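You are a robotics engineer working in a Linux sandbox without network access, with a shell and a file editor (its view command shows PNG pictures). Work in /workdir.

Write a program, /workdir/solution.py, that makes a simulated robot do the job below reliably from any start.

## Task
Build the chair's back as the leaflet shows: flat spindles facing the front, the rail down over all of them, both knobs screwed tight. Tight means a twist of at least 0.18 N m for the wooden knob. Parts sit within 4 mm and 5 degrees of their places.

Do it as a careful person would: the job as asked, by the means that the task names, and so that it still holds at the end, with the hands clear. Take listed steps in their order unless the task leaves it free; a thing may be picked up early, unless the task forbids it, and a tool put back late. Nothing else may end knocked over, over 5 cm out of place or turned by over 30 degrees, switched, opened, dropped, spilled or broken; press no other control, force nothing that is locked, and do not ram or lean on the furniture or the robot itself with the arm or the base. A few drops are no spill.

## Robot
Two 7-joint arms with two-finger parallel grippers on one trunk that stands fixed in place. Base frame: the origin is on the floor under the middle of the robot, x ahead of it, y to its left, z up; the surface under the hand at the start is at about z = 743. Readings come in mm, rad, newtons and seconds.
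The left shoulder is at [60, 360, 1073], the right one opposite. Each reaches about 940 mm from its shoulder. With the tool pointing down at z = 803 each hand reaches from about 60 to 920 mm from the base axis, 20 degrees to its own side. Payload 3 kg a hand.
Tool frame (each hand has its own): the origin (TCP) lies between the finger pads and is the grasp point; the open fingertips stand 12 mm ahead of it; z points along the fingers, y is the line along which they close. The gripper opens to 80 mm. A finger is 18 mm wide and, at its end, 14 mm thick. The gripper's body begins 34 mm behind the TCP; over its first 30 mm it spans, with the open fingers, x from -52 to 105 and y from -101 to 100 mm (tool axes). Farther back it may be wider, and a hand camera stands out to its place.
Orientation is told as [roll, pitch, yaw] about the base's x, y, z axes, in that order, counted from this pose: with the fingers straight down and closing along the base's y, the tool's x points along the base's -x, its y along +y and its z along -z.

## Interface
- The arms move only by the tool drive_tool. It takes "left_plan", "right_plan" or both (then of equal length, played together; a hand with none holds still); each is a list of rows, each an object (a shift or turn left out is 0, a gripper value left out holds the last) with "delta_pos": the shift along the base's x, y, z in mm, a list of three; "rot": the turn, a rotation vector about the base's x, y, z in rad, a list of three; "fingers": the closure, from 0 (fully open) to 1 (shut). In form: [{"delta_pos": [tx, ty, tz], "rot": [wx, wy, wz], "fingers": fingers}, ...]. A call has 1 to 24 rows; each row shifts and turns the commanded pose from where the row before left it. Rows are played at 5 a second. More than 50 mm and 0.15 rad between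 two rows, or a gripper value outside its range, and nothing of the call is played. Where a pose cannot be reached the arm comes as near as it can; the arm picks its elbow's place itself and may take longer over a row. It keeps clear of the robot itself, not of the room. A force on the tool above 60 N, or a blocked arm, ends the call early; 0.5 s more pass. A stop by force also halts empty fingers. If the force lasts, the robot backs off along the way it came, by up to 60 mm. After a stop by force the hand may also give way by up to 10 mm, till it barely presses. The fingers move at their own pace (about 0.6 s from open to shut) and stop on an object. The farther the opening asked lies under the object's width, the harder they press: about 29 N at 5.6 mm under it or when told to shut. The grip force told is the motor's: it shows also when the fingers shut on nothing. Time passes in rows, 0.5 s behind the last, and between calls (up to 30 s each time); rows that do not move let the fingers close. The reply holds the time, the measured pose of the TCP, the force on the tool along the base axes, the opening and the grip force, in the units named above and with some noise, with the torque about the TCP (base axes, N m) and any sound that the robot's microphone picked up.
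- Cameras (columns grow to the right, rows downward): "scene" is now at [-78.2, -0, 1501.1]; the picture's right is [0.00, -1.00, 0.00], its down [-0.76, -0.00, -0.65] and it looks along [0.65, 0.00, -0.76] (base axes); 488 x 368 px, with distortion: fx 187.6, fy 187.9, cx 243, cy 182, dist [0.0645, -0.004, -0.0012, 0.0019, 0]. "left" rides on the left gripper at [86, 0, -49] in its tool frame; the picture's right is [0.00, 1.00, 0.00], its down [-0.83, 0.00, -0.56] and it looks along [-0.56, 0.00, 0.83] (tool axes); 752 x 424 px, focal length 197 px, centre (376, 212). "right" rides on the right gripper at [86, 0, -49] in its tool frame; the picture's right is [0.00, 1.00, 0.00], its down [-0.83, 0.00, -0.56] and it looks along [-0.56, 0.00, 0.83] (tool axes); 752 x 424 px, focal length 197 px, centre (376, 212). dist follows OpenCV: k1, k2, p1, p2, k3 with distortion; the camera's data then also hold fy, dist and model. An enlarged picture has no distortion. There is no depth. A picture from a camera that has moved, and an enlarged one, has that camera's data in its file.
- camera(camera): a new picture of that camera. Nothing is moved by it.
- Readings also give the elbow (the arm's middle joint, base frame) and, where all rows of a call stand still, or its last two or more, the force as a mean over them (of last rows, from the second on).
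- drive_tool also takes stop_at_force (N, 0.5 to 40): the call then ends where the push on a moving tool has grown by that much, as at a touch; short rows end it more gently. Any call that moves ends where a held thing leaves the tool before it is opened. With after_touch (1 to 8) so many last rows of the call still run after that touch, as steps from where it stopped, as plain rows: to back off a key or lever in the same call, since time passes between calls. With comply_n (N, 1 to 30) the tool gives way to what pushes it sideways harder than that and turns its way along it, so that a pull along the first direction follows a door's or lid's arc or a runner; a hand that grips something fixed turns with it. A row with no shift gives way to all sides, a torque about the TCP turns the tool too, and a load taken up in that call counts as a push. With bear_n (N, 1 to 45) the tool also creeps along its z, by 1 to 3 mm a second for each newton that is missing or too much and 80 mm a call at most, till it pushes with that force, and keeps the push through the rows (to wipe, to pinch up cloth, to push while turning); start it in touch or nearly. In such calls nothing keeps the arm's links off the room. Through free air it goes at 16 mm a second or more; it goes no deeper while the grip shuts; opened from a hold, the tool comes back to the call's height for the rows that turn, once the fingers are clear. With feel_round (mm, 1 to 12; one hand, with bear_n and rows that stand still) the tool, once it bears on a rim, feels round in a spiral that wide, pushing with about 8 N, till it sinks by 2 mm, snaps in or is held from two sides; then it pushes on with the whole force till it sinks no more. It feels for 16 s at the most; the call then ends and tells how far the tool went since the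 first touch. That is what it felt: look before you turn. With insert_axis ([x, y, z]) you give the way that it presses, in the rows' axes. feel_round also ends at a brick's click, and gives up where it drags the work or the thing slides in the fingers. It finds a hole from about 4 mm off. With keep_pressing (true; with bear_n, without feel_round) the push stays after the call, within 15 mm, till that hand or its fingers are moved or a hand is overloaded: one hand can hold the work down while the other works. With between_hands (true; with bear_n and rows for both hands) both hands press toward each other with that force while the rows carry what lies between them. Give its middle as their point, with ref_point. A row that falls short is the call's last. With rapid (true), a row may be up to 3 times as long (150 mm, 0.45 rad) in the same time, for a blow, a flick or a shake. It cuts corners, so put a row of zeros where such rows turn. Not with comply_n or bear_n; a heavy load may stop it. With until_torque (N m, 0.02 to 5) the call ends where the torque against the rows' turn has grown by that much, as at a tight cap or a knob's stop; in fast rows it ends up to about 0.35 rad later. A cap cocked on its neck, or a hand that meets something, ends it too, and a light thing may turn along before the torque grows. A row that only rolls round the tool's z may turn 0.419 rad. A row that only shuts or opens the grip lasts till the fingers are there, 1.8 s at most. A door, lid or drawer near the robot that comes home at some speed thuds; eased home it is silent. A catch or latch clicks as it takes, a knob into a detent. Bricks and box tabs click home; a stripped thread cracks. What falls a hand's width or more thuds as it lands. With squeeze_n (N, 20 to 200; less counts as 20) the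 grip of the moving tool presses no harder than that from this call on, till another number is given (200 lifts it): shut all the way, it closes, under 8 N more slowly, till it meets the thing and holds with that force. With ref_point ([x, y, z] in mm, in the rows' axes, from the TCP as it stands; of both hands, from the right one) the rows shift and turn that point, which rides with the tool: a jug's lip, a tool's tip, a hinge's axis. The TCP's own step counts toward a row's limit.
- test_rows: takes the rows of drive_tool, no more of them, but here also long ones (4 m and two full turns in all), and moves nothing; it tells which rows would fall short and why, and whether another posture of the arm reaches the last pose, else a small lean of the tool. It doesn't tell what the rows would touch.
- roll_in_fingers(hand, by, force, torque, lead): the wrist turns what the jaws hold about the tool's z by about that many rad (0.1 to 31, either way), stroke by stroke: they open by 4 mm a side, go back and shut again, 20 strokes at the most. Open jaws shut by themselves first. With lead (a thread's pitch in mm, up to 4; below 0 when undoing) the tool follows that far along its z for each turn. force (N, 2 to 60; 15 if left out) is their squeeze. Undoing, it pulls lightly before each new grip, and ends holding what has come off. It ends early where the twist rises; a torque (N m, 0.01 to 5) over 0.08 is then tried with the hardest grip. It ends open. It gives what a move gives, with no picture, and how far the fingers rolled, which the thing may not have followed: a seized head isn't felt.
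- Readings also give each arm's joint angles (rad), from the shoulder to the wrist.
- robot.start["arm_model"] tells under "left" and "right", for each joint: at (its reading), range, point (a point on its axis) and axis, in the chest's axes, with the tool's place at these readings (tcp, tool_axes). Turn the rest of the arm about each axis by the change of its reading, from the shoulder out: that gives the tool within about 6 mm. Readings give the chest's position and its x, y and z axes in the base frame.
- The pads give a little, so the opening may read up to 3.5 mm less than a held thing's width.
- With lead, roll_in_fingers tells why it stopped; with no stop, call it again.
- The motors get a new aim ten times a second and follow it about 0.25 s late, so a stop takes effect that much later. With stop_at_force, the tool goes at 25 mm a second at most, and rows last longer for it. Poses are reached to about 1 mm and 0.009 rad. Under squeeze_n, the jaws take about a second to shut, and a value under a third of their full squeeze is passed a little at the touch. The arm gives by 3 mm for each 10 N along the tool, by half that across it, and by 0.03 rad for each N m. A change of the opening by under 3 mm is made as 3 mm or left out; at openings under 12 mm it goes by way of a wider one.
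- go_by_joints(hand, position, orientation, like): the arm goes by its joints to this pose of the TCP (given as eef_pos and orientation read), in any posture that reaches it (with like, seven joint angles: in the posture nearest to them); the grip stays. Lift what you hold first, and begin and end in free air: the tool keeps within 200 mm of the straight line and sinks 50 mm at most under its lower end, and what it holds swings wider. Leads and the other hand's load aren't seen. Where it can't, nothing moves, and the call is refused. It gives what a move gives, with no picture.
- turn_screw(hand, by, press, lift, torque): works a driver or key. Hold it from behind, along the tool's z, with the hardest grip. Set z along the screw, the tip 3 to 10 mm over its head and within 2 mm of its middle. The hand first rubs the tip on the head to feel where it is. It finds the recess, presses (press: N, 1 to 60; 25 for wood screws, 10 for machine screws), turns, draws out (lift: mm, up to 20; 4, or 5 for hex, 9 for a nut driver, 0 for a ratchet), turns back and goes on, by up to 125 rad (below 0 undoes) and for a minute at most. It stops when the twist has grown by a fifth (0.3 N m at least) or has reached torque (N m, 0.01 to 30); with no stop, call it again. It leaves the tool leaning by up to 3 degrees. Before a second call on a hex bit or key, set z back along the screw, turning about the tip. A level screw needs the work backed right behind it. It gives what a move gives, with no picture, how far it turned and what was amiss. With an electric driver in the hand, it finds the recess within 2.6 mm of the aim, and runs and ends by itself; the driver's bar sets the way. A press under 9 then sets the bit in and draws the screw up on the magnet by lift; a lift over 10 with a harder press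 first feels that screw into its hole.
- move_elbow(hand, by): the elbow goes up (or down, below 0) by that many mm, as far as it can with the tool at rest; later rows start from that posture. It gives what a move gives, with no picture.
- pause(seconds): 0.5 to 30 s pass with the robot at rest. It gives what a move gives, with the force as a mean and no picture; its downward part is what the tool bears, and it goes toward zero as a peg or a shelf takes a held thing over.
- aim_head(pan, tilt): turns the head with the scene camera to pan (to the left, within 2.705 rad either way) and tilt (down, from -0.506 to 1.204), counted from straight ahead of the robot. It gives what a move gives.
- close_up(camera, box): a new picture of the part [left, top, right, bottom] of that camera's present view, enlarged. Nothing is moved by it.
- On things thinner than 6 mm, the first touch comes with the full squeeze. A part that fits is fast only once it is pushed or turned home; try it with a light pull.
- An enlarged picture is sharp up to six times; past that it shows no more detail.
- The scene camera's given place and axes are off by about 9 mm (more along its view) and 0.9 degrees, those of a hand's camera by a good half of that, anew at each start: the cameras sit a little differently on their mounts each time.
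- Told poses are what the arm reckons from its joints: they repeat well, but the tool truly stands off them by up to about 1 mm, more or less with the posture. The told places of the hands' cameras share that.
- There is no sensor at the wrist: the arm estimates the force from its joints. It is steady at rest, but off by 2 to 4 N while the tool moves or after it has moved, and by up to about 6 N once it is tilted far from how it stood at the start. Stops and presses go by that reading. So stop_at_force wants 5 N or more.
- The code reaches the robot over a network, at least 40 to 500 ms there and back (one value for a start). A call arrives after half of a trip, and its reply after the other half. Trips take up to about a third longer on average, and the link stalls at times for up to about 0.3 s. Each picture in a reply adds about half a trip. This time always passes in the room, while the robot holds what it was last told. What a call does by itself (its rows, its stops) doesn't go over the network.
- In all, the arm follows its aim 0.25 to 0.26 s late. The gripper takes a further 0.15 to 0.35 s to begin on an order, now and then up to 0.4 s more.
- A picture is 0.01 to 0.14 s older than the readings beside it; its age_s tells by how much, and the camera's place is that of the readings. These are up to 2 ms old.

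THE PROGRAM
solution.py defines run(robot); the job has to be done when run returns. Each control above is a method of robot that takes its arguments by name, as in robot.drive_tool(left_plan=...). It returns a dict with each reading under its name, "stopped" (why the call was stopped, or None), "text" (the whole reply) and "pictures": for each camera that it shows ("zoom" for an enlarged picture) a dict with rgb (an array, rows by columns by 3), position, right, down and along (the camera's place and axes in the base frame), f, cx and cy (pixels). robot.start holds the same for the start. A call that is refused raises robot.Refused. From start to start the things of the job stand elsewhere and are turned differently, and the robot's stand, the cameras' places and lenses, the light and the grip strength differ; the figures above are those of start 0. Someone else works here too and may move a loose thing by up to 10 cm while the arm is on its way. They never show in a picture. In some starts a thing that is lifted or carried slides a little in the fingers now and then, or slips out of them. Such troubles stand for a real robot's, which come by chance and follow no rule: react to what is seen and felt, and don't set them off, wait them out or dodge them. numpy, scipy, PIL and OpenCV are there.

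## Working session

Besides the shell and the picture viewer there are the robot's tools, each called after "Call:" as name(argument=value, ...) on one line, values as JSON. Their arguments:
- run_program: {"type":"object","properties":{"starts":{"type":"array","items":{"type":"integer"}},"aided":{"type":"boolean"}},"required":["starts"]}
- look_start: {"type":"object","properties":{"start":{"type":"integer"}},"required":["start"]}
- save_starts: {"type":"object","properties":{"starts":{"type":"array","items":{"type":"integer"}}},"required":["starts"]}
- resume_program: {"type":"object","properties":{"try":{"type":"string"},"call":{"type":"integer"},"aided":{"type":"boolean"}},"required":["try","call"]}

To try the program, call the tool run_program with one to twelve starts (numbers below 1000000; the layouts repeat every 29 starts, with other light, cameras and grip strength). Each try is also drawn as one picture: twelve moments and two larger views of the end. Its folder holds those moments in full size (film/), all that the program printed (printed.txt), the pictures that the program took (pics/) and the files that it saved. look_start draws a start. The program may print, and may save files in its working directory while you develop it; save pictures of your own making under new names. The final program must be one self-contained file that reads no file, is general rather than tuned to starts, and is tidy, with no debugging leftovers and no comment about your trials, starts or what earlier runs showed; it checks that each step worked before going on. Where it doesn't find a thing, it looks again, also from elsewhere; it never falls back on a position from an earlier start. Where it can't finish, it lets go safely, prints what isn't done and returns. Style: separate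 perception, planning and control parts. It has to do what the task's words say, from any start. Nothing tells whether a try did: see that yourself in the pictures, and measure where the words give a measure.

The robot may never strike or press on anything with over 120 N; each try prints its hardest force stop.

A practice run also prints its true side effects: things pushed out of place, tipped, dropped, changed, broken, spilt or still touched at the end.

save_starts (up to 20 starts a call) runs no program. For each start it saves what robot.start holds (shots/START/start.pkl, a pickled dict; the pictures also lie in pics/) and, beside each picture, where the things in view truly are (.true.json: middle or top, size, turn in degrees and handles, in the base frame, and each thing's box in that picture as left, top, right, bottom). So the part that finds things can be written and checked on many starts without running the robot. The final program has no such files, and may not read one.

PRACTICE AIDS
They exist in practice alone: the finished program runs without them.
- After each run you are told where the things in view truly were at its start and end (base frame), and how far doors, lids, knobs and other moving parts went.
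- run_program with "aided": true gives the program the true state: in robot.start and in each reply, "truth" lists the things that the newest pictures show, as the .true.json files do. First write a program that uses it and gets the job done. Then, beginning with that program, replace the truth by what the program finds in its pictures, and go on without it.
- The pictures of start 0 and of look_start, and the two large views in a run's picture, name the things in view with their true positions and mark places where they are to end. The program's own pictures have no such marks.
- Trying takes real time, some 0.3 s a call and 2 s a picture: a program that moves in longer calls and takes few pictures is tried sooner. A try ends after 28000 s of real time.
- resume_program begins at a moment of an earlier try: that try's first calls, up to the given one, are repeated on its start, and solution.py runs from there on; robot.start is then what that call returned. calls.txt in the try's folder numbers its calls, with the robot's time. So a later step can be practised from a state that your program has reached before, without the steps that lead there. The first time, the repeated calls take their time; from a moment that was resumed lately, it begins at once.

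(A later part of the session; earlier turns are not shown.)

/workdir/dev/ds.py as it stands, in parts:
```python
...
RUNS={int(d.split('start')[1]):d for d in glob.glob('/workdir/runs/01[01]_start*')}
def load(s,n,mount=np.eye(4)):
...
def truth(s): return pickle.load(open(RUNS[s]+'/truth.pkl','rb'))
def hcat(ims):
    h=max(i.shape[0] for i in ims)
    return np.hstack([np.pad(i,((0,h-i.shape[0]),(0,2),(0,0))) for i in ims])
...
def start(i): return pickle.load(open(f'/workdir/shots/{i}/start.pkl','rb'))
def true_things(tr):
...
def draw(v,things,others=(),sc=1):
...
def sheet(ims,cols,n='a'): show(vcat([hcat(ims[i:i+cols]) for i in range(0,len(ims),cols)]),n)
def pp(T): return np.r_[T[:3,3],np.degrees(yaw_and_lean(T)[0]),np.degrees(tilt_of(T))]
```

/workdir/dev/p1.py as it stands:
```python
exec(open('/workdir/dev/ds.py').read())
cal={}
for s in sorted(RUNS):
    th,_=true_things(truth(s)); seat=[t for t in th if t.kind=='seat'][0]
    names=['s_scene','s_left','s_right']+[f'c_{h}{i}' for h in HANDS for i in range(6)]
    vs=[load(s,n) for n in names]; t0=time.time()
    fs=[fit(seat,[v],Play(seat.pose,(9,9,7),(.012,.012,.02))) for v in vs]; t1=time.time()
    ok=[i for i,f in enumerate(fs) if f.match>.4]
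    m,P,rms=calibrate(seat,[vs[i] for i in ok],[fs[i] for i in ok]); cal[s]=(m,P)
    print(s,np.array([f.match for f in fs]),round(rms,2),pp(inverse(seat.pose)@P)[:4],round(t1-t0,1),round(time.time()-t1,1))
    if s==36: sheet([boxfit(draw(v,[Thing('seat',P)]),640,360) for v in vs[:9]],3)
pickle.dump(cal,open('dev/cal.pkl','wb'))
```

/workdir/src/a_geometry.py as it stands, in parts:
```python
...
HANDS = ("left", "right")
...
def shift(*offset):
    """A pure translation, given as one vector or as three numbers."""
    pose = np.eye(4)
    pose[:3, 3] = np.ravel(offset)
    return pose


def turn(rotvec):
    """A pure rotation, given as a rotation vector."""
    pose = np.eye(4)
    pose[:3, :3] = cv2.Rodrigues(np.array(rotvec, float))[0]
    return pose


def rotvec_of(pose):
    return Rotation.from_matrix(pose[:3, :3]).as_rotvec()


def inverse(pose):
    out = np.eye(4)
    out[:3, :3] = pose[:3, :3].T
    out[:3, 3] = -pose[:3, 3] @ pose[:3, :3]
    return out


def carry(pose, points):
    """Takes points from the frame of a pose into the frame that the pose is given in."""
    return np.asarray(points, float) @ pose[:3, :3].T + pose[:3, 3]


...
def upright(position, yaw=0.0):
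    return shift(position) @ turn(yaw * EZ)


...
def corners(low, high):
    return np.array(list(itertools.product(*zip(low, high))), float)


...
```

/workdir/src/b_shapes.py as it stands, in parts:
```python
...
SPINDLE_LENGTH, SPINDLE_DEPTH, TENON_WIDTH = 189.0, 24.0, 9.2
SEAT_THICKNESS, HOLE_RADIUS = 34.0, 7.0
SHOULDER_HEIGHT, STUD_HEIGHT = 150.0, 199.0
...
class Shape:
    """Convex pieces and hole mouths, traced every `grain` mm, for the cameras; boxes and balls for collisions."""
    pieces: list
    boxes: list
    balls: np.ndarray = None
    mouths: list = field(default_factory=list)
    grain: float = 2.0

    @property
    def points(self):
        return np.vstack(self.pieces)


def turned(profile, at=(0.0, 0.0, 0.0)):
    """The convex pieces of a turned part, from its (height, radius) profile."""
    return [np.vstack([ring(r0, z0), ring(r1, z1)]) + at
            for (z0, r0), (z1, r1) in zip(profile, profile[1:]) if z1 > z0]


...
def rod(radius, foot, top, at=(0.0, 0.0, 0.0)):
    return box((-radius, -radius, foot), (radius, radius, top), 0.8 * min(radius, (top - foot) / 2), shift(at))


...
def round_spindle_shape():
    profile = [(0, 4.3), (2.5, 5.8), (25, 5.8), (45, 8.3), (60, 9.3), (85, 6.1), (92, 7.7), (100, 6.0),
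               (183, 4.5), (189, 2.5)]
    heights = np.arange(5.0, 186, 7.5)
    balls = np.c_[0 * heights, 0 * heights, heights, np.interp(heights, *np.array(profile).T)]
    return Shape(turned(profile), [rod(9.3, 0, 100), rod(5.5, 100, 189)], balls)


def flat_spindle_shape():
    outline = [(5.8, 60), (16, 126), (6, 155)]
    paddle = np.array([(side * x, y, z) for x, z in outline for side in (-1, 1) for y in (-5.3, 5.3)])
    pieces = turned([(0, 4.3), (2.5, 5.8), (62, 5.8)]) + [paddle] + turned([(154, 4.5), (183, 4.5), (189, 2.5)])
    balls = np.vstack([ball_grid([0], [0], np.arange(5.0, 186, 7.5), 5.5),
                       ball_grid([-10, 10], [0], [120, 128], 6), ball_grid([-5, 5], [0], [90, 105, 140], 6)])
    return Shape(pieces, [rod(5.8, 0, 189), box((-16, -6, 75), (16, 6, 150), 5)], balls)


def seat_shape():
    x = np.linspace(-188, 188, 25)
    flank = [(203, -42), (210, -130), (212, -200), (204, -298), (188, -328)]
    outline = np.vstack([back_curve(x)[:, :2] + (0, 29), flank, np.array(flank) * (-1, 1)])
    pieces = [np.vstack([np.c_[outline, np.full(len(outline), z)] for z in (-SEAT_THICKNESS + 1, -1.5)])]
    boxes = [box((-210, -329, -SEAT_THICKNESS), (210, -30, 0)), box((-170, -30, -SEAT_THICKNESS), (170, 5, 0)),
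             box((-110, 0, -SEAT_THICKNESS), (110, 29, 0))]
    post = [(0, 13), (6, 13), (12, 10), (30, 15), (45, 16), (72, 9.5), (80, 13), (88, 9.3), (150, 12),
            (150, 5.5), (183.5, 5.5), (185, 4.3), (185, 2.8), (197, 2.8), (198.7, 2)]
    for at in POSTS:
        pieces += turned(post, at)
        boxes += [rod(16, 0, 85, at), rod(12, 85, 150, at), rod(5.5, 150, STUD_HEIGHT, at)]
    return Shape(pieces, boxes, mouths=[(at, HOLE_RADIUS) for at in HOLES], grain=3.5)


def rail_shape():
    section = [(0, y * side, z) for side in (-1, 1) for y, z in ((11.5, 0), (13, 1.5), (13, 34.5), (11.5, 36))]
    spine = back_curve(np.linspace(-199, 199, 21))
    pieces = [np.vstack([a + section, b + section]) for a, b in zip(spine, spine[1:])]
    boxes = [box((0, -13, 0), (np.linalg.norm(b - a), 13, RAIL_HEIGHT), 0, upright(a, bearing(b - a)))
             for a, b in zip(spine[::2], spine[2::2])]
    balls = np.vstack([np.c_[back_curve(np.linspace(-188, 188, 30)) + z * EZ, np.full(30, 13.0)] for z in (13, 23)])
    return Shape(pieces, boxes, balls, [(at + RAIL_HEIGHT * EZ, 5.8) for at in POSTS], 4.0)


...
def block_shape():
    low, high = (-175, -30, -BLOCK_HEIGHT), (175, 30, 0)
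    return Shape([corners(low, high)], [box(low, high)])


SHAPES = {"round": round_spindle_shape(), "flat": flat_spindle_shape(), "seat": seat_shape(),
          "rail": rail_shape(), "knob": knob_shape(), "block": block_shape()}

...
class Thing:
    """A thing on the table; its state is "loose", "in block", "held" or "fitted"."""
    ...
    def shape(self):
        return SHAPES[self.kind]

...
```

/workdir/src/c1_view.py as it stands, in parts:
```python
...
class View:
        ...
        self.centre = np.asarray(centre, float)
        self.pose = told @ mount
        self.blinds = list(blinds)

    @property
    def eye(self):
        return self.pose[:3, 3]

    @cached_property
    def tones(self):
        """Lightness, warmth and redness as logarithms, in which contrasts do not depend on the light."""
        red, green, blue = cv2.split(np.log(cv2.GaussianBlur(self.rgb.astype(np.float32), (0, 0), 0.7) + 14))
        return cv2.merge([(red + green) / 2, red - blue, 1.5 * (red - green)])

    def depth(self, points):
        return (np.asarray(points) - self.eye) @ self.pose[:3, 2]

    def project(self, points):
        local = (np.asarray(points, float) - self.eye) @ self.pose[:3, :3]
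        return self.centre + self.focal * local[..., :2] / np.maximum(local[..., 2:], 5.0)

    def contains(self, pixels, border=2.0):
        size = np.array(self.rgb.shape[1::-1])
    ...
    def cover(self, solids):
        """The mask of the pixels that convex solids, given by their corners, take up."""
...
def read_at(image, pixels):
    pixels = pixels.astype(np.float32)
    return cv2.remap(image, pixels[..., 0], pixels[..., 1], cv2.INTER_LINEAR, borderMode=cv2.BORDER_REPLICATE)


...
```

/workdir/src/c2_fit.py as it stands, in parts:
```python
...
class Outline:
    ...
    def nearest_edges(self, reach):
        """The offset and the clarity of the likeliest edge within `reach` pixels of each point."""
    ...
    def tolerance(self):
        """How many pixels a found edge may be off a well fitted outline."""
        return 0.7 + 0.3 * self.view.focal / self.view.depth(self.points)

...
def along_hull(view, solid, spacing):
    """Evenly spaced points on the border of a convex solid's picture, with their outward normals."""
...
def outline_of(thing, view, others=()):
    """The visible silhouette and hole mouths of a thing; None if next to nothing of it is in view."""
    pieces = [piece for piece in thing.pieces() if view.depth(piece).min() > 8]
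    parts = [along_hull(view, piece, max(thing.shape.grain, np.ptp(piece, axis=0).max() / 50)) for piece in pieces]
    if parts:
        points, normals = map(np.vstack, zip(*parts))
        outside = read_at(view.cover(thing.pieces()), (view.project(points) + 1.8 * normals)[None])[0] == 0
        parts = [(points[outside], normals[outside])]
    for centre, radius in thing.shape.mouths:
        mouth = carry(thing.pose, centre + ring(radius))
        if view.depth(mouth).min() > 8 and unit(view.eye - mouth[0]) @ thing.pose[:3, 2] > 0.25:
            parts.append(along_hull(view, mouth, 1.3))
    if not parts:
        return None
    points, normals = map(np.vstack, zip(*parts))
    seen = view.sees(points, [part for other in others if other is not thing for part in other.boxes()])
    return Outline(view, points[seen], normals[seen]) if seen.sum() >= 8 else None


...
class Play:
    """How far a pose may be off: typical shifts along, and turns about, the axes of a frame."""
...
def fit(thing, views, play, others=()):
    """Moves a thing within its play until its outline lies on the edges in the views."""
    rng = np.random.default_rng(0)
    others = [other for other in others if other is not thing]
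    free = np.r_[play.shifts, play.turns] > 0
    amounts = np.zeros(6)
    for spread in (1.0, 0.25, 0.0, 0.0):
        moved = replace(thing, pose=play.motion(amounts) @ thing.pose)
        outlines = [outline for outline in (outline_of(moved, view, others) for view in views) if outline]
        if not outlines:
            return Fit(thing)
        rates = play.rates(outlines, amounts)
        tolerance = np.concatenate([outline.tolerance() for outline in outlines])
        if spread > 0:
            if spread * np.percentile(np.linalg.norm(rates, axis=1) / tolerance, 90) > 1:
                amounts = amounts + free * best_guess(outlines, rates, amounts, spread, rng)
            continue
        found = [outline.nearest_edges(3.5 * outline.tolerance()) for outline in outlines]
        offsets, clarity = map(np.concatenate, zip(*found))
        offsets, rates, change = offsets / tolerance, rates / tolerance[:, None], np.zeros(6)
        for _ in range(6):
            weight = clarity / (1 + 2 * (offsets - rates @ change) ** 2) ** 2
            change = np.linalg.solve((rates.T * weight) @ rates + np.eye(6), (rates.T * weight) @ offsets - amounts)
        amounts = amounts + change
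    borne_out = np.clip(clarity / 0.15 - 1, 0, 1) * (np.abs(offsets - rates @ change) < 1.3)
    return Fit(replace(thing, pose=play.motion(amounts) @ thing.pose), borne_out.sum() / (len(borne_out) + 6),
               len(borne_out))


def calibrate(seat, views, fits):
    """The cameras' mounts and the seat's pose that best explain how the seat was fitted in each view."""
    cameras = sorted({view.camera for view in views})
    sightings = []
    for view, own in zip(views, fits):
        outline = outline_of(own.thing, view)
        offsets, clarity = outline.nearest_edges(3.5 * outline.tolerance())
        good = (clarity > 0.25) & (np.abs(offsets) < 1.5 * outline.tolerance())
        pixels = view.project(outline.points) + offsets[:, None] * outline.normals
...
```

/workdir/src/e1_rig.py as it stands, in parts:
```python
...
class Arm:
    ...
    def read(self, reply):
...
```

View /workdir/view/a.png

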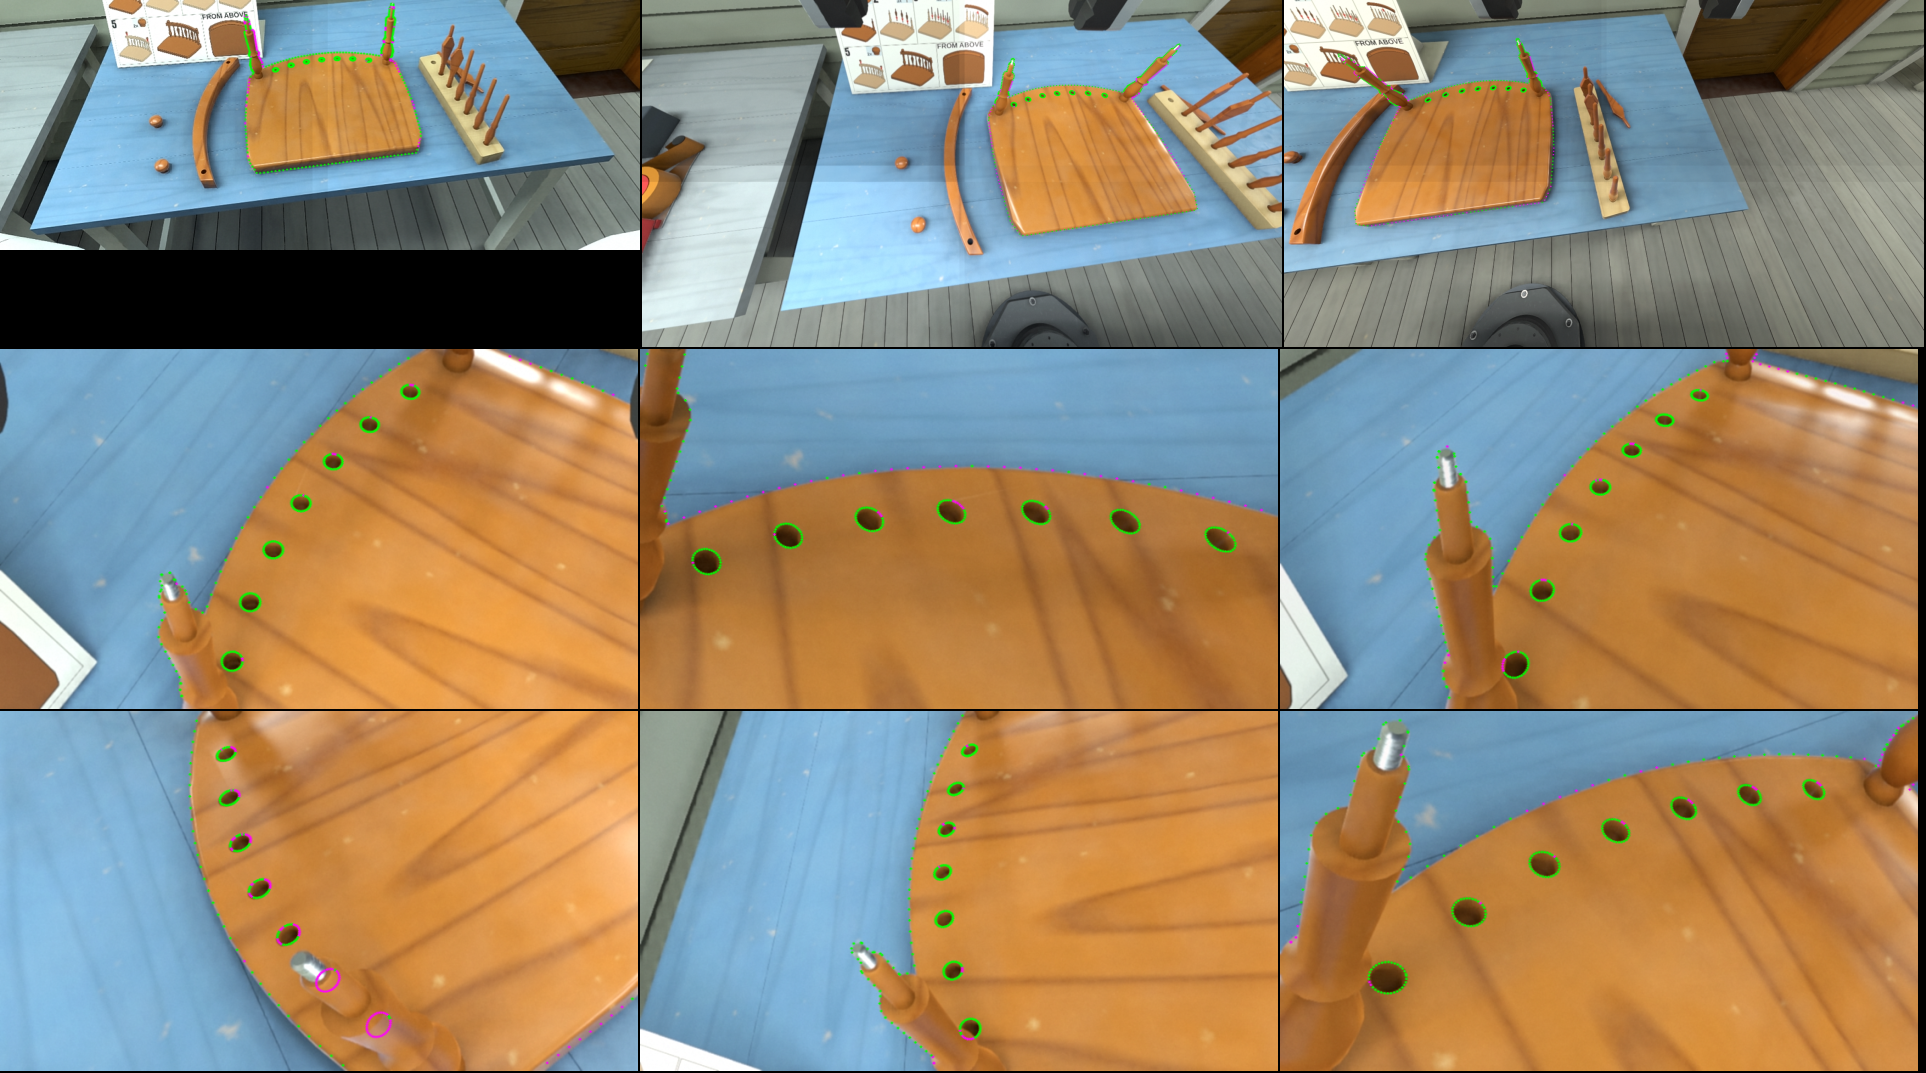

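```bash
cd /workdir && python3 - <<'EOF'
p='src/b_shapes.py'; s=open(p).read()
s=s.replace('''    """Convex pieces and hole mouths, traced every `grain` mm, for the cameras; boxes and balls for collisions."""
    pieces: list''','''    """For the cameras: bodies made of convex pieces, and hole mouths, traced every `grain` mm.
    For collisions: rounded boxes where it stands still, and balls where it is carried."""
    bodies: list''')
s=s.replace('''    @property
    def points(self):
        return np.vstack(self.pieces)''','''    @cached_property
    def pieces(self):
        return sum(self.bodies, [])

    @cached_property
    def points(self):
        return np.vstack(self.pieces)''')
s=s.replace("Shape(turned(profile),","Shape([turned(profile)],").replace("Shape(pieces, [rod(5.8","Shape([pieces], [rod(5.8").replace("Shape(pieces, boxes, balls","Shape([pieces], boxes, balls").replace("Shape([corners(low, high)],","Shape([[corners(low, high)]],")
s=s.replace("flank = [(203, -42), (210, -130), (212, -200), (204, -298), (188, -328)]","flank = [(205, -41), (210, -150), (209, -195), (204, -298), (188, -328)]").replace("+ (0, 29), flank","+ (0, 28.6), flank")
s=s.replace("    pieces = [np.vstack([np.c_[outline, np.full(len(outline), z)] for z in (-SEAT_THICKNESS + 1, -1.5)])]","    bodies = [[np.vstack([np.c_[outline, np.full(len(outline), z)] for z in (1 - SEAT_THICKNESS, -2.0)])]]")
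s=s.replace("        pieces += turned(post, at)","        bodies.append(turned(post, at))").replace("return Shape(pieces, boxes, mouths","return Shape(bodies, boxes, mouths")
s=s.replace("(12, 10), (30, 15), (45, 16), (72, 9.5), (80, 13), (88, 9.3), (150, 12),","(12, 9), (30, 14), (48, 16), (72, 9.5), (80, 12.5), (88, 8.8), (150, 11.6),")
open(p,'w').write(s)
p='src/c2_fit.py'; s=open(p).read()
a=s.index("    pieces = [piece for piece in thing.pieces() if"); b=s.index("    for centre, radius in thing.shape.mouths")
s=s[:a]+'''    parts = []
    for body in thing.shape.bodies:
        pieces = [carry(thing.pose, piece) for piece in body]
        borders = [along_hull(view, piece, max(thing.shape.grain, np.ptp(piece, axis=0).max() / 50))
                   for piece in pieces if view.depth(piece).min() > 8]
        if borders:
            points, normals = map(np.vstack, zip(*borders))
            outside = read_at(view.cover(pieces), (view.project(points) + 1.8 * normals)[None])[0] == 0
            parts.append((points[outside], normals[outside]))
'''+s[b:]
open(p,'w').write(s)
EOF
python3 dev/p1.py | cut -c1-3,80- | head -4; python3 dev/p2.py | head -5; cat > dev/p3.py <<'EOF'
exec(open('/workdir/dev/ds.py').read())
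cal=pickle.load(open('dev/cal.pkl','rb')); ims=[]
def rect(v,o,ex,ey,xs,ys):
    X,Y=np.meshgrid(xs,ys); return read_at(v.rgb,v.project(o+X[...,None]*ex+Y[...,None]*ey))
for s,(m,P) in cal.items():
  for h in HANDS:
    v=load(s,'s_'+h,m); w=load(s,'sp1' if h=='right' else 'rail'); T=v.told@inverse(w.told)@w.d['tool']
    r=[rect(v,carry(T,[0,sg*40,12]),T[:3,1],T[:3,0],np.arange(-10,10,.15),np.arange(-6,14,.15)) for sg in (-1,1)]
    for q in r: q[:,67]=255; q[100]=255
    ims.append(hcat(r))
sheet(ims,7)
EOF
python3 dev/p3.py
```

```text
9 [0.66 [ 1.42  1.41  0.88 -0.2 ] 0.9 0.2
15  0.76 [ 1.79  1.75  1.81 -0.28] 0.8 0.2
24  0.57 [-1.65  1.61  1.69  0.46] 0.8 0.2
30  0.64 [ 0.16  2.35 -0.47 -0.02] 0.9 0.2
mouth ['-0.13±0.41', '-0.13±0.39', '-0.14±0.40', '-0.23±0.40', '-0.16±0.42', '-0.13±0.39', '-0.14±0.40']
[ 0.08  0.02 -0.12][ 0.06  0.05 -0.14][ 0.03  0.07 -0.15][-0.01  0.04 -0.19][-0.02  0.07 -0.17][-0.02  0.04 -0.15][-0.07  0.01 -0.13]
post [(0, '-0.94±0.47'), (6, '-0.75±0.74'), (12, '-0.79±0.46'), (18, '-0.21±0.63'), (24, '0.62±0.56'), (30, '0.68±0.57'), (36, '0.32±0.46'), (42, '0.04±0.36'), (48, '-0.02±0.42'), (54, '-0.24±0.39'), (60, '-0.08±0.42'), (66, '-0.02±0.61'), (72, '-0.67±0.58'), (78, '0.51±0.63'), (84, '0.36±0.59'), (90, '-0.12±0.24'), (96, '-0.12±0.26'), (102, '-0.09±0.30'), (108, '-0.01±0.28'), (114, '-0.04±0.30'), (120, '-0.13±0.34'), (126, '-0.11±0.33'), (132, '-0.00±0.36'), (138, '0.02±0.34'), (144, '0.24±0.28'), (150, '0.22±0.34'), (156, '-0.25±0.20'), (162, '-0.23±0.21'), (168, '-0.19±0.25'), (174, '-0.14±0.21'), (180, '-0.15±0.36'), (186, '0.15±0.25'), (192, '-0.02±0.40'), (198, '-0.52±0.40')]
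top rear [(0, '-0.25±0.27'), (40, '-0.14±0.34'), (80, '-0.14±0.21'), (120, '-0.49±0.36'), (160, '-0.16±0.56')]
top side [(20, '0.64±0.28'), (40, '0.84±0.40'), (60, '0.87±0.74'), (80, '-'), (100, '0.57±0.39'), (120, '0.41±0.80'), (140, '0.36±0.55'), (160, '-0.01±0.68'), (180, '-'), (200, '-0.31±0.97'), (220, '-'), (240, '0.50±0.29'), (260, '-0.64±0.54'), (280, '-0.16±0.43'), (300, '-'), (320, '-')]
```

View /workdir/view/a.png

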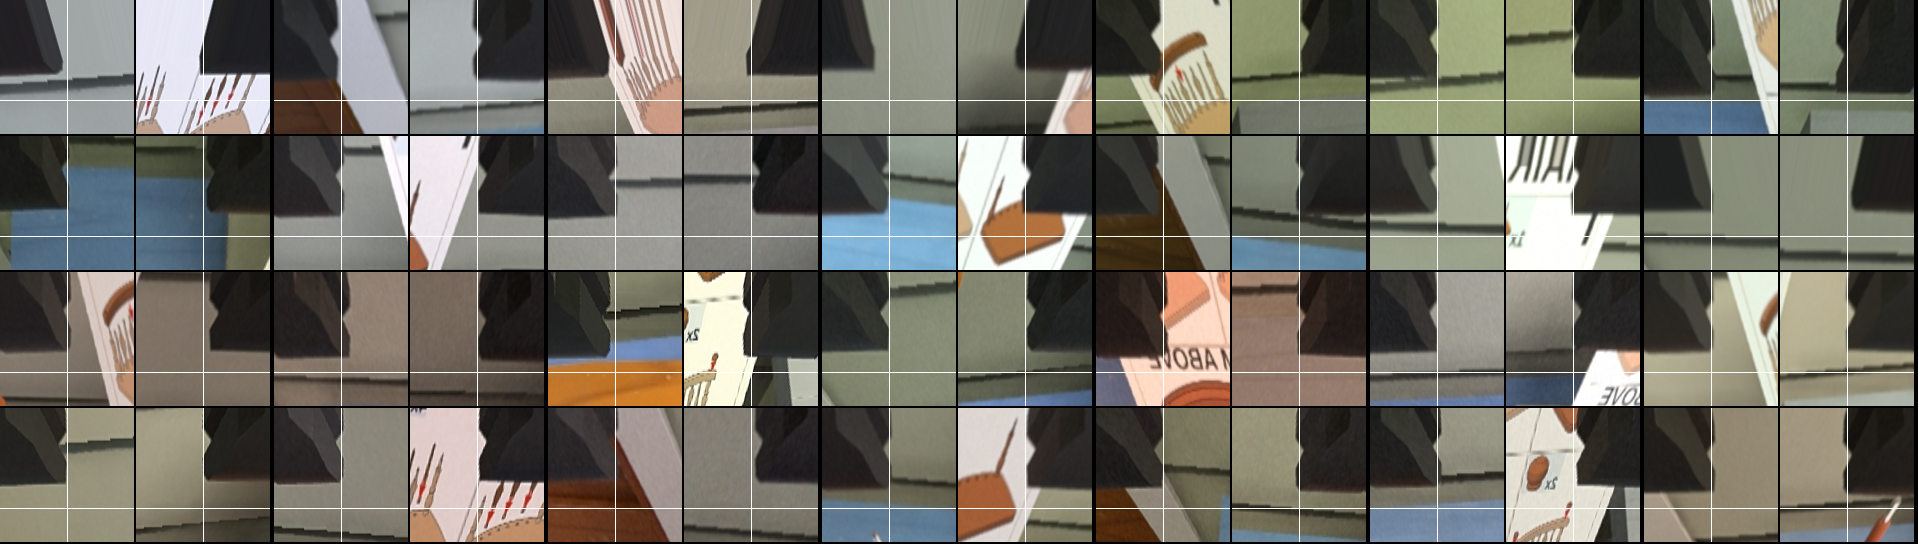

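```bash
cd /workdir && cat >> dev/ds.py <<'EOF'
def rect(v,o,ex,ey,xs,ys):
    X,Y=np.meshgrid(xs,ys); return np.clip(read_at(v.rgb,v.project(o+X[...,None]*ex+Y[...,None]*ey)),0,255).astype(np.uint8)
def gridded(v,o,ex,ey,xr,yr,st,g=10,gamma=1):
    xs=np.arange(xr[0],xr[1],st); ys=np.arange(yr[1],yr[0],-st)
    im=np.ascontiguousarray((255*(rect(v,o,ex,ey,xs,ys)/255)**gamma).astype(np.uint8)); ov=im.copy()
    X=range(int(np.ceil(xr[0]/g))*g,int(xr[1]),g); Y=range(int(np.ceil(yr[0]/g))*g,int(yr[1]),g)
    for x in X: ov[:,min(len(xs)-1,int(round((x-xr[0])/st)))]=(0,255,0)
    for y in Y: ov[min(len(ys)-1,int(round((yr[1]-y)/st)))]=(0,255,0)
    im=cv2.addWeighted(im,.75,ov,.25,0)
    for x in X: cv2.putText(im,str(x),(int((x-xr[0])/st),10),0,.35,(255,255,0))
    for y in Y: cv2.putText(im,str(y),(0,int((yr[1]-y)/st)),0,.35,(255,255,0))
    return im
EOF
cat > dev/p3.py <<'EOF'
exec(open('/workdir/dev/ds.py').read())
cal=pickle.load(open('dev/cal.pkl','rb')); ims=[]
for s in (36,64):
    w=load(s,'rail',cal[s][0]); T=w.d['tool']
    ims.append(gridded(w,carry(T,[0,0,12]),T[:3,1],T[:3,0],(-70,70),(-60,12),.15,5,.6))
sheet(ims,2)
EOF
python3 dev/p3.py
```

```text
(no output)
```

View /workdir/view/a.png

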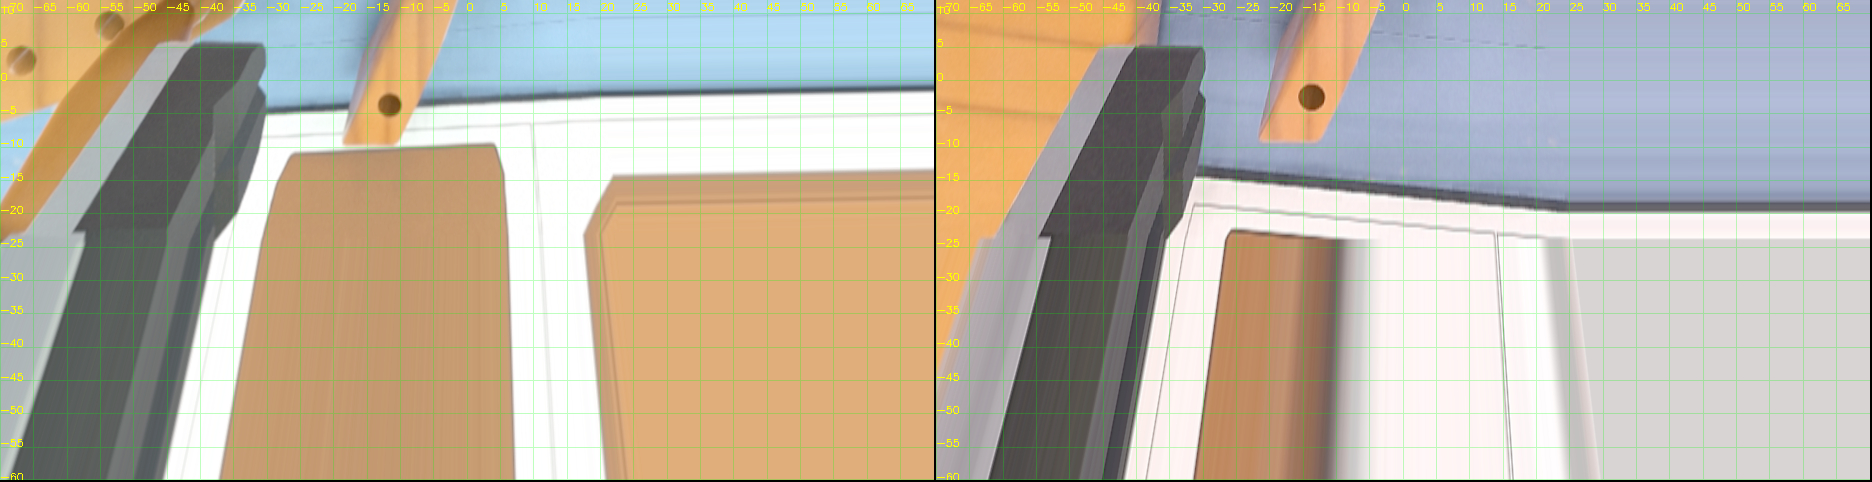

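```bash
cd /workdir && python3 - <<'EOF'
p='src/b_shapes.py'; s=open(p).read()
s=s.replace('''SHAPES = {''','''def fingertips_shape():
    """The tips of the fully opened fingers as the hand's own camera sees them."""
    tip = np.array([(5.3, 40, 12), (5.3, 55.3, 12), (-5, 62.5, 12), (-5, 40, 12)])
    return Shape([[tip], [tip * (1, -1, 1)]], [], grain=0.4)


SHAPES = {''').replace('"block": block_shape()}','"block": block_shape(), "fingertips": fingertips_shape()}')
s=s.replace("post = [(0, 13), (6, 13), (12, 9), (30, 14),","post = [(0, 12), (6, 12), (13, 8.3), (30, 14.8),").replace("(150, 11.6),","(150, 11.8),").replace("(150, 5.5), (183.5, 5.5)","(150, 5.3), (183.5, 5.3)").replace("(185, 2.8), (197, 2.8), (198.7, 2)","(185, 2.9), (197, 2.9), (198.3, 1.9)")
s=s.replace("HOLE_RADIUS = 34.0, 7.0","HOLE_RADIUS = 34.0, 6.9")
open(p,'w').write(s)
p='src/c2_fit.py'; s=open(p).read()
s=s[:s.index("def calibrate")]+'''def calibrate(seat, sightings):
    """The cameras' mounts and the seat's pose that best explain some sightings, and the error left.

    A sighting is a view, the thing in it (the seat, or one whose pose is known) and its fit in that view."""
    cameras = sorted({view.camera for view, _, _ in sightings})
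    edges = []
    for view, thing, fitted in sightings:
        outline = outline_of(fitted.thing, view)
        offsets, clarity = outline.nearest_edges(3.5 * outline.tolerance())
        good = (clarity > 0.25) & (np.abs(offsets) < 1.5 * outline.tolerance())
        pixels = view.project(outline.points) + offsets[:, None] * outline.normals
        edges.append((view, thing, carry(inverse(fitted.thing.pose), outline.points[good]), pixels[good],
                      (outline.normals / outline.tolerance()[:, None])[good]))
    spreads = np.r_[30, 30, 30, 0.2, np.tile([6, 6, 6, 0.015, 0.015, 0.015], len(cameras))]

    def unpack(amounts):
        values = amounts * spreads
        mounts = {camera: shift(own[:3]) @ turn(own[3:]) for camera, own in zip(cameras, values[4:].reshape(-1, 6))}
        for view, _, _ in sightings:
            view.pose = view.told @ mounts[view.camera]
        return mounts, seat.pose @ upright(values[:3], values[3])

    def errors(amounts):
        pose = unpack(amounts)[1]
        misses = [((view.project(carry(pose if thing is seat else thing.pose, points)) - pixels) * normals).sum(1)
                  for view, thing, points, pixels, normals in edges]
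        return np.concatenate(misses + [amounts])

    rough = least_squares(errors, np.zeros(len(spreads)), ftol=1e-3)
    final = least_squares(errors, rough.x, loss="soft_l1", ftol=1e-5)
    return (*unpack(final.x), float(np.sqrt(np.mean(final.fun ** 2))))


'''
open(p,'w').write(s)
EOF
cat > dev/p1.py <<'EOF'
exec(open('/workdir/dev/ds.py').read())
cal={}; subs=[(),(0,),(2,),(1,3),(0,3),(1,2),(0,1,3),(1,2,3),(0,1,2,3)]; E={k:[] for k in subs}; FO=[]
for s in sorted(RUNS):
    th,_=true_things(truth(s)); seat=[t for t in th if t.kind=='seat'][0]
    names=['s_scene','s_left','s_right']+[f'c_{h}{i}' for h in HANDS for i in range(6)]
    S={}
    for n in names: v=load(s,n); S[n]=(v,seat,fit(seat,[v],Play(seat.pose,(9,9,7),(.012,.012,.02))))
    w=load(s,'sp1'); X=inverse(w.told)@w.d['tool']
    for h in HANDS:
        v=load(s,'s_'+h); v.blinds=[]; t=Thing('fingertips',v.told@X); S['f'+h]=(v,t,fit(t,[v],Play(t.pose,(4,4,4),(.01,.01,.01))))
    m,P,rms=calibrate(seat,list(S.values())); cal[s]=(m,P)
    for h in HANDS:
        v,t,_=S['f'+h]; o=outline_of(t,v); off,cl=o.nearest_edges(3*o.tolerance()); FO.append(np.c_[carry(inverse(t.pose),o.points),off/v.focal*v.depth(o.points)][cl>.3])
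    print(s,round(rms,2),pp(inverse(seat.pose)@P)[:4],[round(S['f'+h][2].match,2) for h in HANDS],*[np.r_[m[h][:3,3],np.degrees(rotvec_of(m[h]))] for h in HANDS])
    pts=carry(X,[[0,0,0],[0,0,170],[-300,0,400]])
    for k in subs:
        m2,P2,_=calibrate(seat,[x for n,x in S.items() if n[0]!='c' or int(n[-1]) in k])
        for h in HANDS: E[k].append(np.r_[np.linalg.norm(carry(m[h],pts)-carry(m2[h],pts),axis=1),np.linalg.norm((P-P2)[:2,3]),abs(P-P2)[2,3]])
for k in subs: print(k,np.mean(E[k],0),np.max(E[k],0))
F=np.vstack(FO); print('front',np.median(F[F[:,0]>5.2,3]),'inner',np.median(F[abs(F[:,1])<40.1,3]),'outer',np.median(F[(abs(F[:,1])>55.4)&(F[:,0]>-4.9),3]))
pickle.dump(cal,open('dev/cal.pkl','wb'))
EOF
python3 dev/p1.py | sed 's/np.float64//g'
```

```text
9 1.39 [ 1.54  1.69  1.83 -0.13] [np.float32(0.48), np.float32(0.41)] [ 0.67  3.22 11.6   0.79  0.35  0.29] [-0.72  5.47  3.02  0.03  0.73  0.1 ]Traceback (most recent call last):
  File "/workdir/dev/p1.py", line 17, in <module>
    m2,P2,_=calibrate(seat,[x for n,x in S.items() if n[0]!='c' or int(n[-1]) in k])
            ~~~~~~~~~^^^^^^^^^^^^^^^^^^^^^^^^^^^^^^^^^^^^^^^^^^^^^^^^^^^^^^^^^^^^^^^
  File "/workdir/src/c2_fit.py", line 156, in calibrate
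    offsets, clarity = outline.nearest_edges(3.5 * outline.tolerance())
                       ^^^^^^^^^^^^^^^^^^^^^
AttributeError: 'NoneType' object has no attribute 'nearest_edges'
```

```bash
cd /workdir && cat > dev/p3.py <<'EOF'
exec(open('/workdir/dev/ds.py').read())
ims=[]
for s in sorted(RUNS)[:8]:
    w=load(s,'sp1'); X=inverse(w.told)@w.d['tool']
    for h in HANDS:
        v=load(s,'s_'+h); v.blinds=[]; t=Thing('fingertips',v.told@X); f=fit(t,[v],Play(t.pose,(4,4,4),(.005,.005,.005)))
        ims.append(np.ascontiguousarray(draw(v,[f.thing])[:60,350:1150])); print(s,h,round(float(f.match),2),f.count,(inverse(t.pose)@f.thing.pose)[:3,3],end='; ')
sheet(ims,2)
print(start(0)['pictures']['left']['rgb'].shape)
EOF
python3 dev/p3.py
```

```text
9 left 0.5 230 [-4.06  3.14  1.08]; 9 right 0.41 232 [ 5.26 -3.66  1.4 ]; 15 left 0.57 230 [ 1.43 -4.62 -2.97]; 15 right 0.33 230 [ 1.4  -8.72 -3.15]; 24 left 0.53 234 [ 7.03 -3.18  1.27]; 24 right 0.43 234 [0.92 0.95 7.52]; 30 left 0.5 234 [-1.04  0.63  7.64]; 30 right 0.54 232 [1.8  0.46 2.24]; 31 left 0.45 234 [4.21 3.2  3.62]; 31 right 0.5 232 [ 1.67 -1.07  2.12]; 36 left 0.42 234 [ 4.84 -4.8   5.86]; 36 right 0.54 233 [ 3.52 -0.37  3.31]; 41 left 0.41 232 [-3.92  6.66  4.07]; 41 right 0.49 231 [1.03 1.67 0.95]; 45 left 0.51 232 [1.26 8.39 4.56]; 45 right 0.44 233 [ 5.84 -5.39  2.61]; (424, 752, 3)
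```

View /workdir/view/a.png

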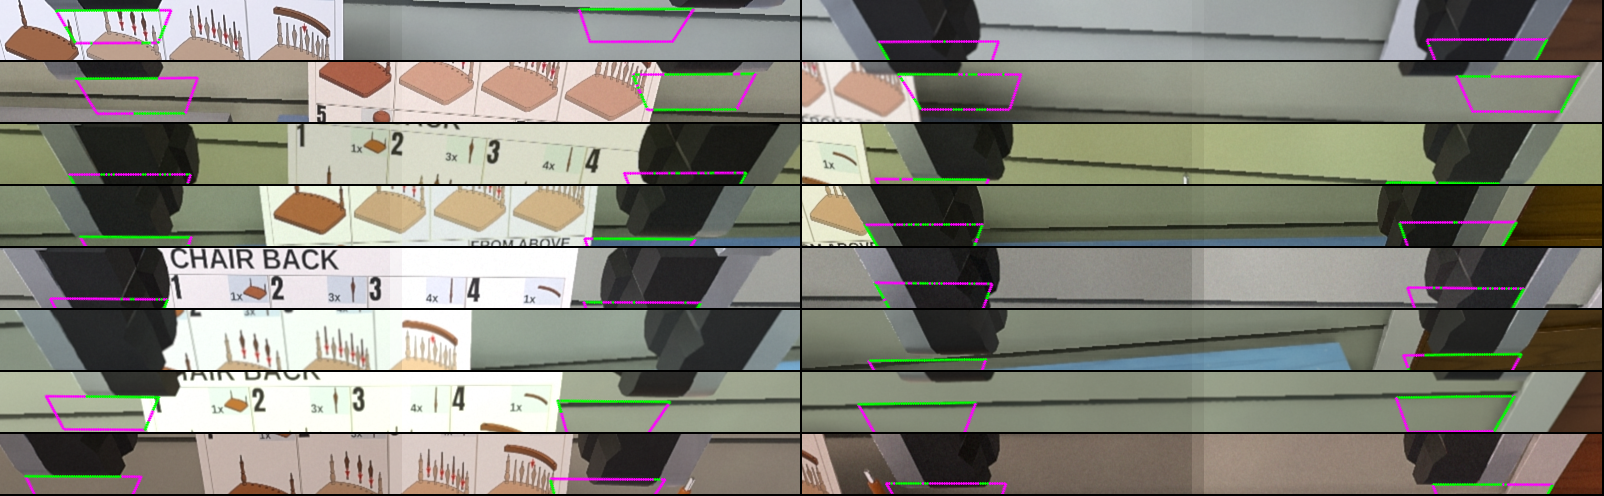

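```bash
cd /workdir && python3 - <<'EOF'
p='src/b_shapes.py'; s=open(p).read()
s=s.replace("(-5, 62.5, 12), (-5, 40, 12)])","(-60, 94, 12), (-60, 54, 12), (-5, 40, 12)])")
open(p,'w').write(s)
p='src/c2_fit.py'; s=open(p).read()
s=s.replace("max(thing.shape.grain, np.ptp(piece, axis=0).max() / 50)","thing.shape.grain * max(1, np.ptp(piece, axis=0).max() / 180)")
s=s.replace("borne_out.sum() / (len(borne_out) + 6),\n               len(borne_out))","\n               float(borne_out.sum()) / (len(borne_out) + 6), len(borne_out))").replace("thing.pose), \n","thing.pose),\n")
s=s[:s.index("def calibrate")]+'''class Sighting:
    """The edges that bear out a fit in one view: points of the thing, and the lines they were seen on."""

    def __init__(self, view, thing, fitted):
        self.view, self.thing = view, thing
        outline = outline_of(fitted.thing, view)
        tolerance = outline.tolerance()
        offsets, clarity = outline.nearest_edges(3.5 * tolerance)
        good = (clarity > 0.25) & (np.abs(offsets) < 1.5 * tolerance)
        self.points = carry(inverse(fitted.thing.pose), outline.points[good])
        self.pixels = (view.project(outline.points) + offsets[:, None] * outline.normals)[good]
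        self.normals = (outline.normals / tolerance[:, None])[good]

    def misses(self, pose):
        return ((self.view.project(carry(pose, self.points)) - self.pixels) * self.normals).sum(1)


def calibrate(seat, sightings):
    """Finds the cameras' mounts from sightings of the seat and of things whose poses are known.

    Corrects the seat's pose and the views; gives the mounts and the error that is left."""
    cameras = sorted({sighting.view.camera for sighting in sightings})
    spreads = np.r_[30, 30, 30, 0.2, np.tile([6, 6, 6, 0.015, 0.015, 0.015], len(cameras))]
    first_guess = seat.pose

    def adopt(amounts):
        values = amounts * spreads
        mounts = {camera: shift(own[:3]) @ turn(own[3:]) for camera, own in zip(cameras, values[4:].reshape(-1, 6))}
        for view in (sighting.view for sighting in sightings):
            view.pose = view.told @ mounts[view.camera]
        seat.pose = first_guess @ upright(values[:3], values[3])
        return mounts

    def misses(amounts):
        adopt(amounts)
        return np.concatenate([sighting.misses(sighting.thing.pose) for sighting in sightings] + [amounts])

    rough = least_squares(misses, np.zeros(len(spreads)), ftol=1e-3)
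    final = least_squares(misses, rough.x, loss="soft_l1", ftol=1e-5)
    return adopt(final.x), float(np.sqrt(np.mean(final.fun ** 2)))


'''
open(p,'w').write(s)
EOF
cat > dev/p1.py <<'EOF'
exec(open('/workdir/dev/ds.py').read())
cal={}; subs=[(),(0,),(2,),(1,3),(0,3),(1,2),(0,1,3),(1,2,3),(0,1,2,3)]; E={k:[] for k in subs}; FO=[]
for s in sorted(RUNS):
    th,_=true_things(truth(s)); seat=[t for t in th if t.kind=='seat'][0]; P0=seat.pose
    names=['s_scene','s_left','s_right']+[f'c_{h}{i}' for h in HANDS for i in range(6)]
    S={}
    for n in names: v=load(s,n); S[n]=Sighting(v,seat,fit(seat,[v],Play(seat.pose,(9,9,7),(.012,.012,.02))))
    w=load(s,'sp1'); X=inverse(w.told)@w.d['tool']; m0,r0=calibrate(seat,list(S.values())); mm=[]
    for h in HANDS:
        v=load(s,'s_'+h,m0); v.blinds=[]; t=Thing('fingertips',v.told@X); f=fit(t,[v],Play(t.pose,(1.5,1.5,1.5),(0,0,0))); S['f'+h]=Sighting(v,t,f); mm.append(f.match)
    m,rms=calibrate(seat,list(S.values())); P=seat.pose; cal[s]=(m,P)
    for h in HANDS:
        v,t=S['f'+h].view,S['f'+h].thing; o=outline_of(t,v); off,cl=o.nearest_edges(3*o.tolerance()); FO.append(np.c_[carry(inverse(t.pose),o.points),off/v.focal*v.depth(o.points)][cl>.3])
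    print(s,np.r_[r0,rms],pp(inverse(P0)@P)[:4],np.array(mm),*[(m[h]-m0[h])[:3,3] for h in HANDS])
    pts=carry(X,[[0,0,0],[0,0,170],[-300,0,400]])
    for k in subs:
        m2,_=calibrate(seat,[x for n,x in S.items() if n[0]!='c' or int(n[-1]) in k]); P2=seat.pose
        for h in HANDS: E[k].append(np.r_[np.linalg.norm(carry(m[h],pts)-carry(m2[h],pts),axis=1),np.linalg.norm((P-P2)[:2,3]),abs(P-P2)[2,3]])
for k in subs: print(k,np.mean(E[k],0),np.max(E[k],0))
F=np.vstack(FO); y=abs(F[:,1]); x=F[:,0]; print('front',np.median(F[x>5.2,3]),'inner',np.array([np.median(F[(y<50)&(x<a)&(x>a-5),3]) for a in (5,0,-5,-10)]),'outer',np.array([np.median(F[(y>55.4)&(x<a)&(x>a-5),3]) for a in (5,0,-5,-10)]))
pickle.dump(cal,open('dev/cal.pkl','wb'))
EOF
python3 dev/p1.py
```

```text
Traceback (most recent call last):
  File "/workdir/dev/p1.py", line 10, in <module>
    v=load(s,'s_'+h,m0); v.blinds=[]; t=Thing('fingertips',v.told@X); f=fit(t,[v],Play(t.pose,(1.5,1.5,1.5),(0,0,0))); S['f'+h]=Sighting(v,t,f); mm.append(f.match)
                                                                                                                                ~~~~~~~~^^^^^^^
  File "/workdir/src/c2_fit.py", line 154, in __init__
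    tolerance = outline.tolerance()
                ^^^^^^^^^^^^^^^^^
AttributeError: 'NoneType' object has no attribute 'tolerance'
```

```bash
cd /workdir && sed -i "s/; S\['f'+h\]=Sighting(v,t,f); mm.append(f.match)/; mm+=[f.match,f.count]\n        if f.match>.5: S['f'+h]=Sighting(v,t,f)/; s/^        v,t=S\['f'+h\].view/        if 'f'+h not in S: continue\n        v,t=S['f'+h].view/" dev/p1.py && python3 dev/p1.py
```

```text
9 [0.61 0.62] [ 1.46  1.35  0.98 -0.22] [  0.     0.     0.63 205.  ] [-0.   -0.03  0.01] [ 0.51  0.84 -0.15]
15 [0.68 0.71] [ 1.72  1.67  1.8  -0.3 ] [ 0.78 92.    0.92 91.  ] [ 0.02  0.3  -0.09] [ 0.22 -0.55  0.08]
24 [0.53 0.61] [-1.7   1.52  1.72  0.47] [  0.64 224.     0.7  177.  ] [ 0.66 -0.13  0.19] [-0.35  0.34  0.02]
30 [0.61 0.68] [ 0.25  2.32 -0.4  -0.04] [  0.63 160.     0.71 211.  ] [-0.35  1.26 -0.54] [-0.02  0.09  0.15]
31 [0.61 0.78] [-0.09  2.01  2.27 -0.12] [  0.59 230.     0.62 207.  ] [ 0.97 -0.4   0.15] [ 0.52  0.27 -0.33]
36 [0.62 0.7 ] [-1.08  0.99  0.9   0.44] [  0.68 180.     0.77 149.  ] [0.92 0.94 0.03] [-0.02  0.38 -0.  ]
41 [0.71 0.76] [ 1.05  0.69  2.   -0.33] [  0.73 113.     0.89  83.  ] [ 0.1   0.76 -0.1 ] [-0.15 -0.1   0.  ]
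45 [0.64 0.8 ] [ 1.07  0.48  1.68 -0.36] [  0.73 154.     0.73 165.  ] [-0.6   0.67 -0.41] [ 0.04  1.05 -0.05]
48 [0.79 0.92] [-1.39  0.33  1.73  0.46] [  0.55 244.     0.71 138.  ] [ 1.3   1.79 -0.41] [-0.22  0.24 -0.1 ]
52 [0.75 0.81] [-0.6  -0.18  2.08  0.13] [  0.63 231.     0.68 153.  ] [ 0.61  0.85 -0.01] [ 0.01  0.22 -0.09]
62 [0.7 0.8] [-0.47  0.7   3.29  0.47] [  0.7  163.     0.68 162.  ] [0.63 0.94 0.1 ] [ 0.05 -0.06 -0.05]
64 [0.64 0.71] [ 0.04  0.44  1.79 -0.11] [  0.71 172.     0.68 167.  ] [-0.89  0.38 -0.31] [-0.37 -0.05  0.03]
80 [0.61 0.66] [-1.29  0.94  1.24  0.19] [  0.58 207.     0.65 170.  ] [1.29 0.24 0.09] [ 0.22  0.43 -0.11]
97 [0.57 0.66] [-0.28  0.3   1.82 -0.2 ] [  0.65 180.     0.7  148.  ] [ 0.64  1.24 -0.23] [ 0.32  0.89 -0.21]
() [1.43 1.57 2.36 2.   0.81] [3.65 3.19 4.67 4.54 2.36]
(0,) [0.97 0.93 0.96 0.56 0.6 ] [2.98 2.63 2.81 1.49 1.78]
(2,) [1.18 1.15 1.73 1.1  0.49] [3.39 3.24 4.79 2.93 1.72]
(1, 3) [0.59 0.49 0.69 0.25 0.38] [1.72 1.41 1.8  0.81 0.81]
(0, 3) [0.6  0.53 0.63 0.34 0.44] [1.75 1.52 1.73 0.94 1.51]
(1, 2) [0.67 0.65 1.13 0.53 0.37] [2.45 2.05 2.76 0.99 1.05]
(0, 1, 3) [0.37 0.35 0.45 0.24 0.33] [0.88 0.81 1.21 0.8  0.78]
(1, 2, 3) [0.43 0.33 0.54 0.15 0.26] [0.79 0.68 1.   0.46 0.58]
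(0, 1, 2, 3) [0.2  0.17 0.28 0.14 0.19] [0.54 0.52 0.77 0.43 0.49]
front 0.10936752322250934 inner [-0.09 -0.25 -0.22 -0.15] outer [ 0.44  0.62  0.25 -0.01]
```

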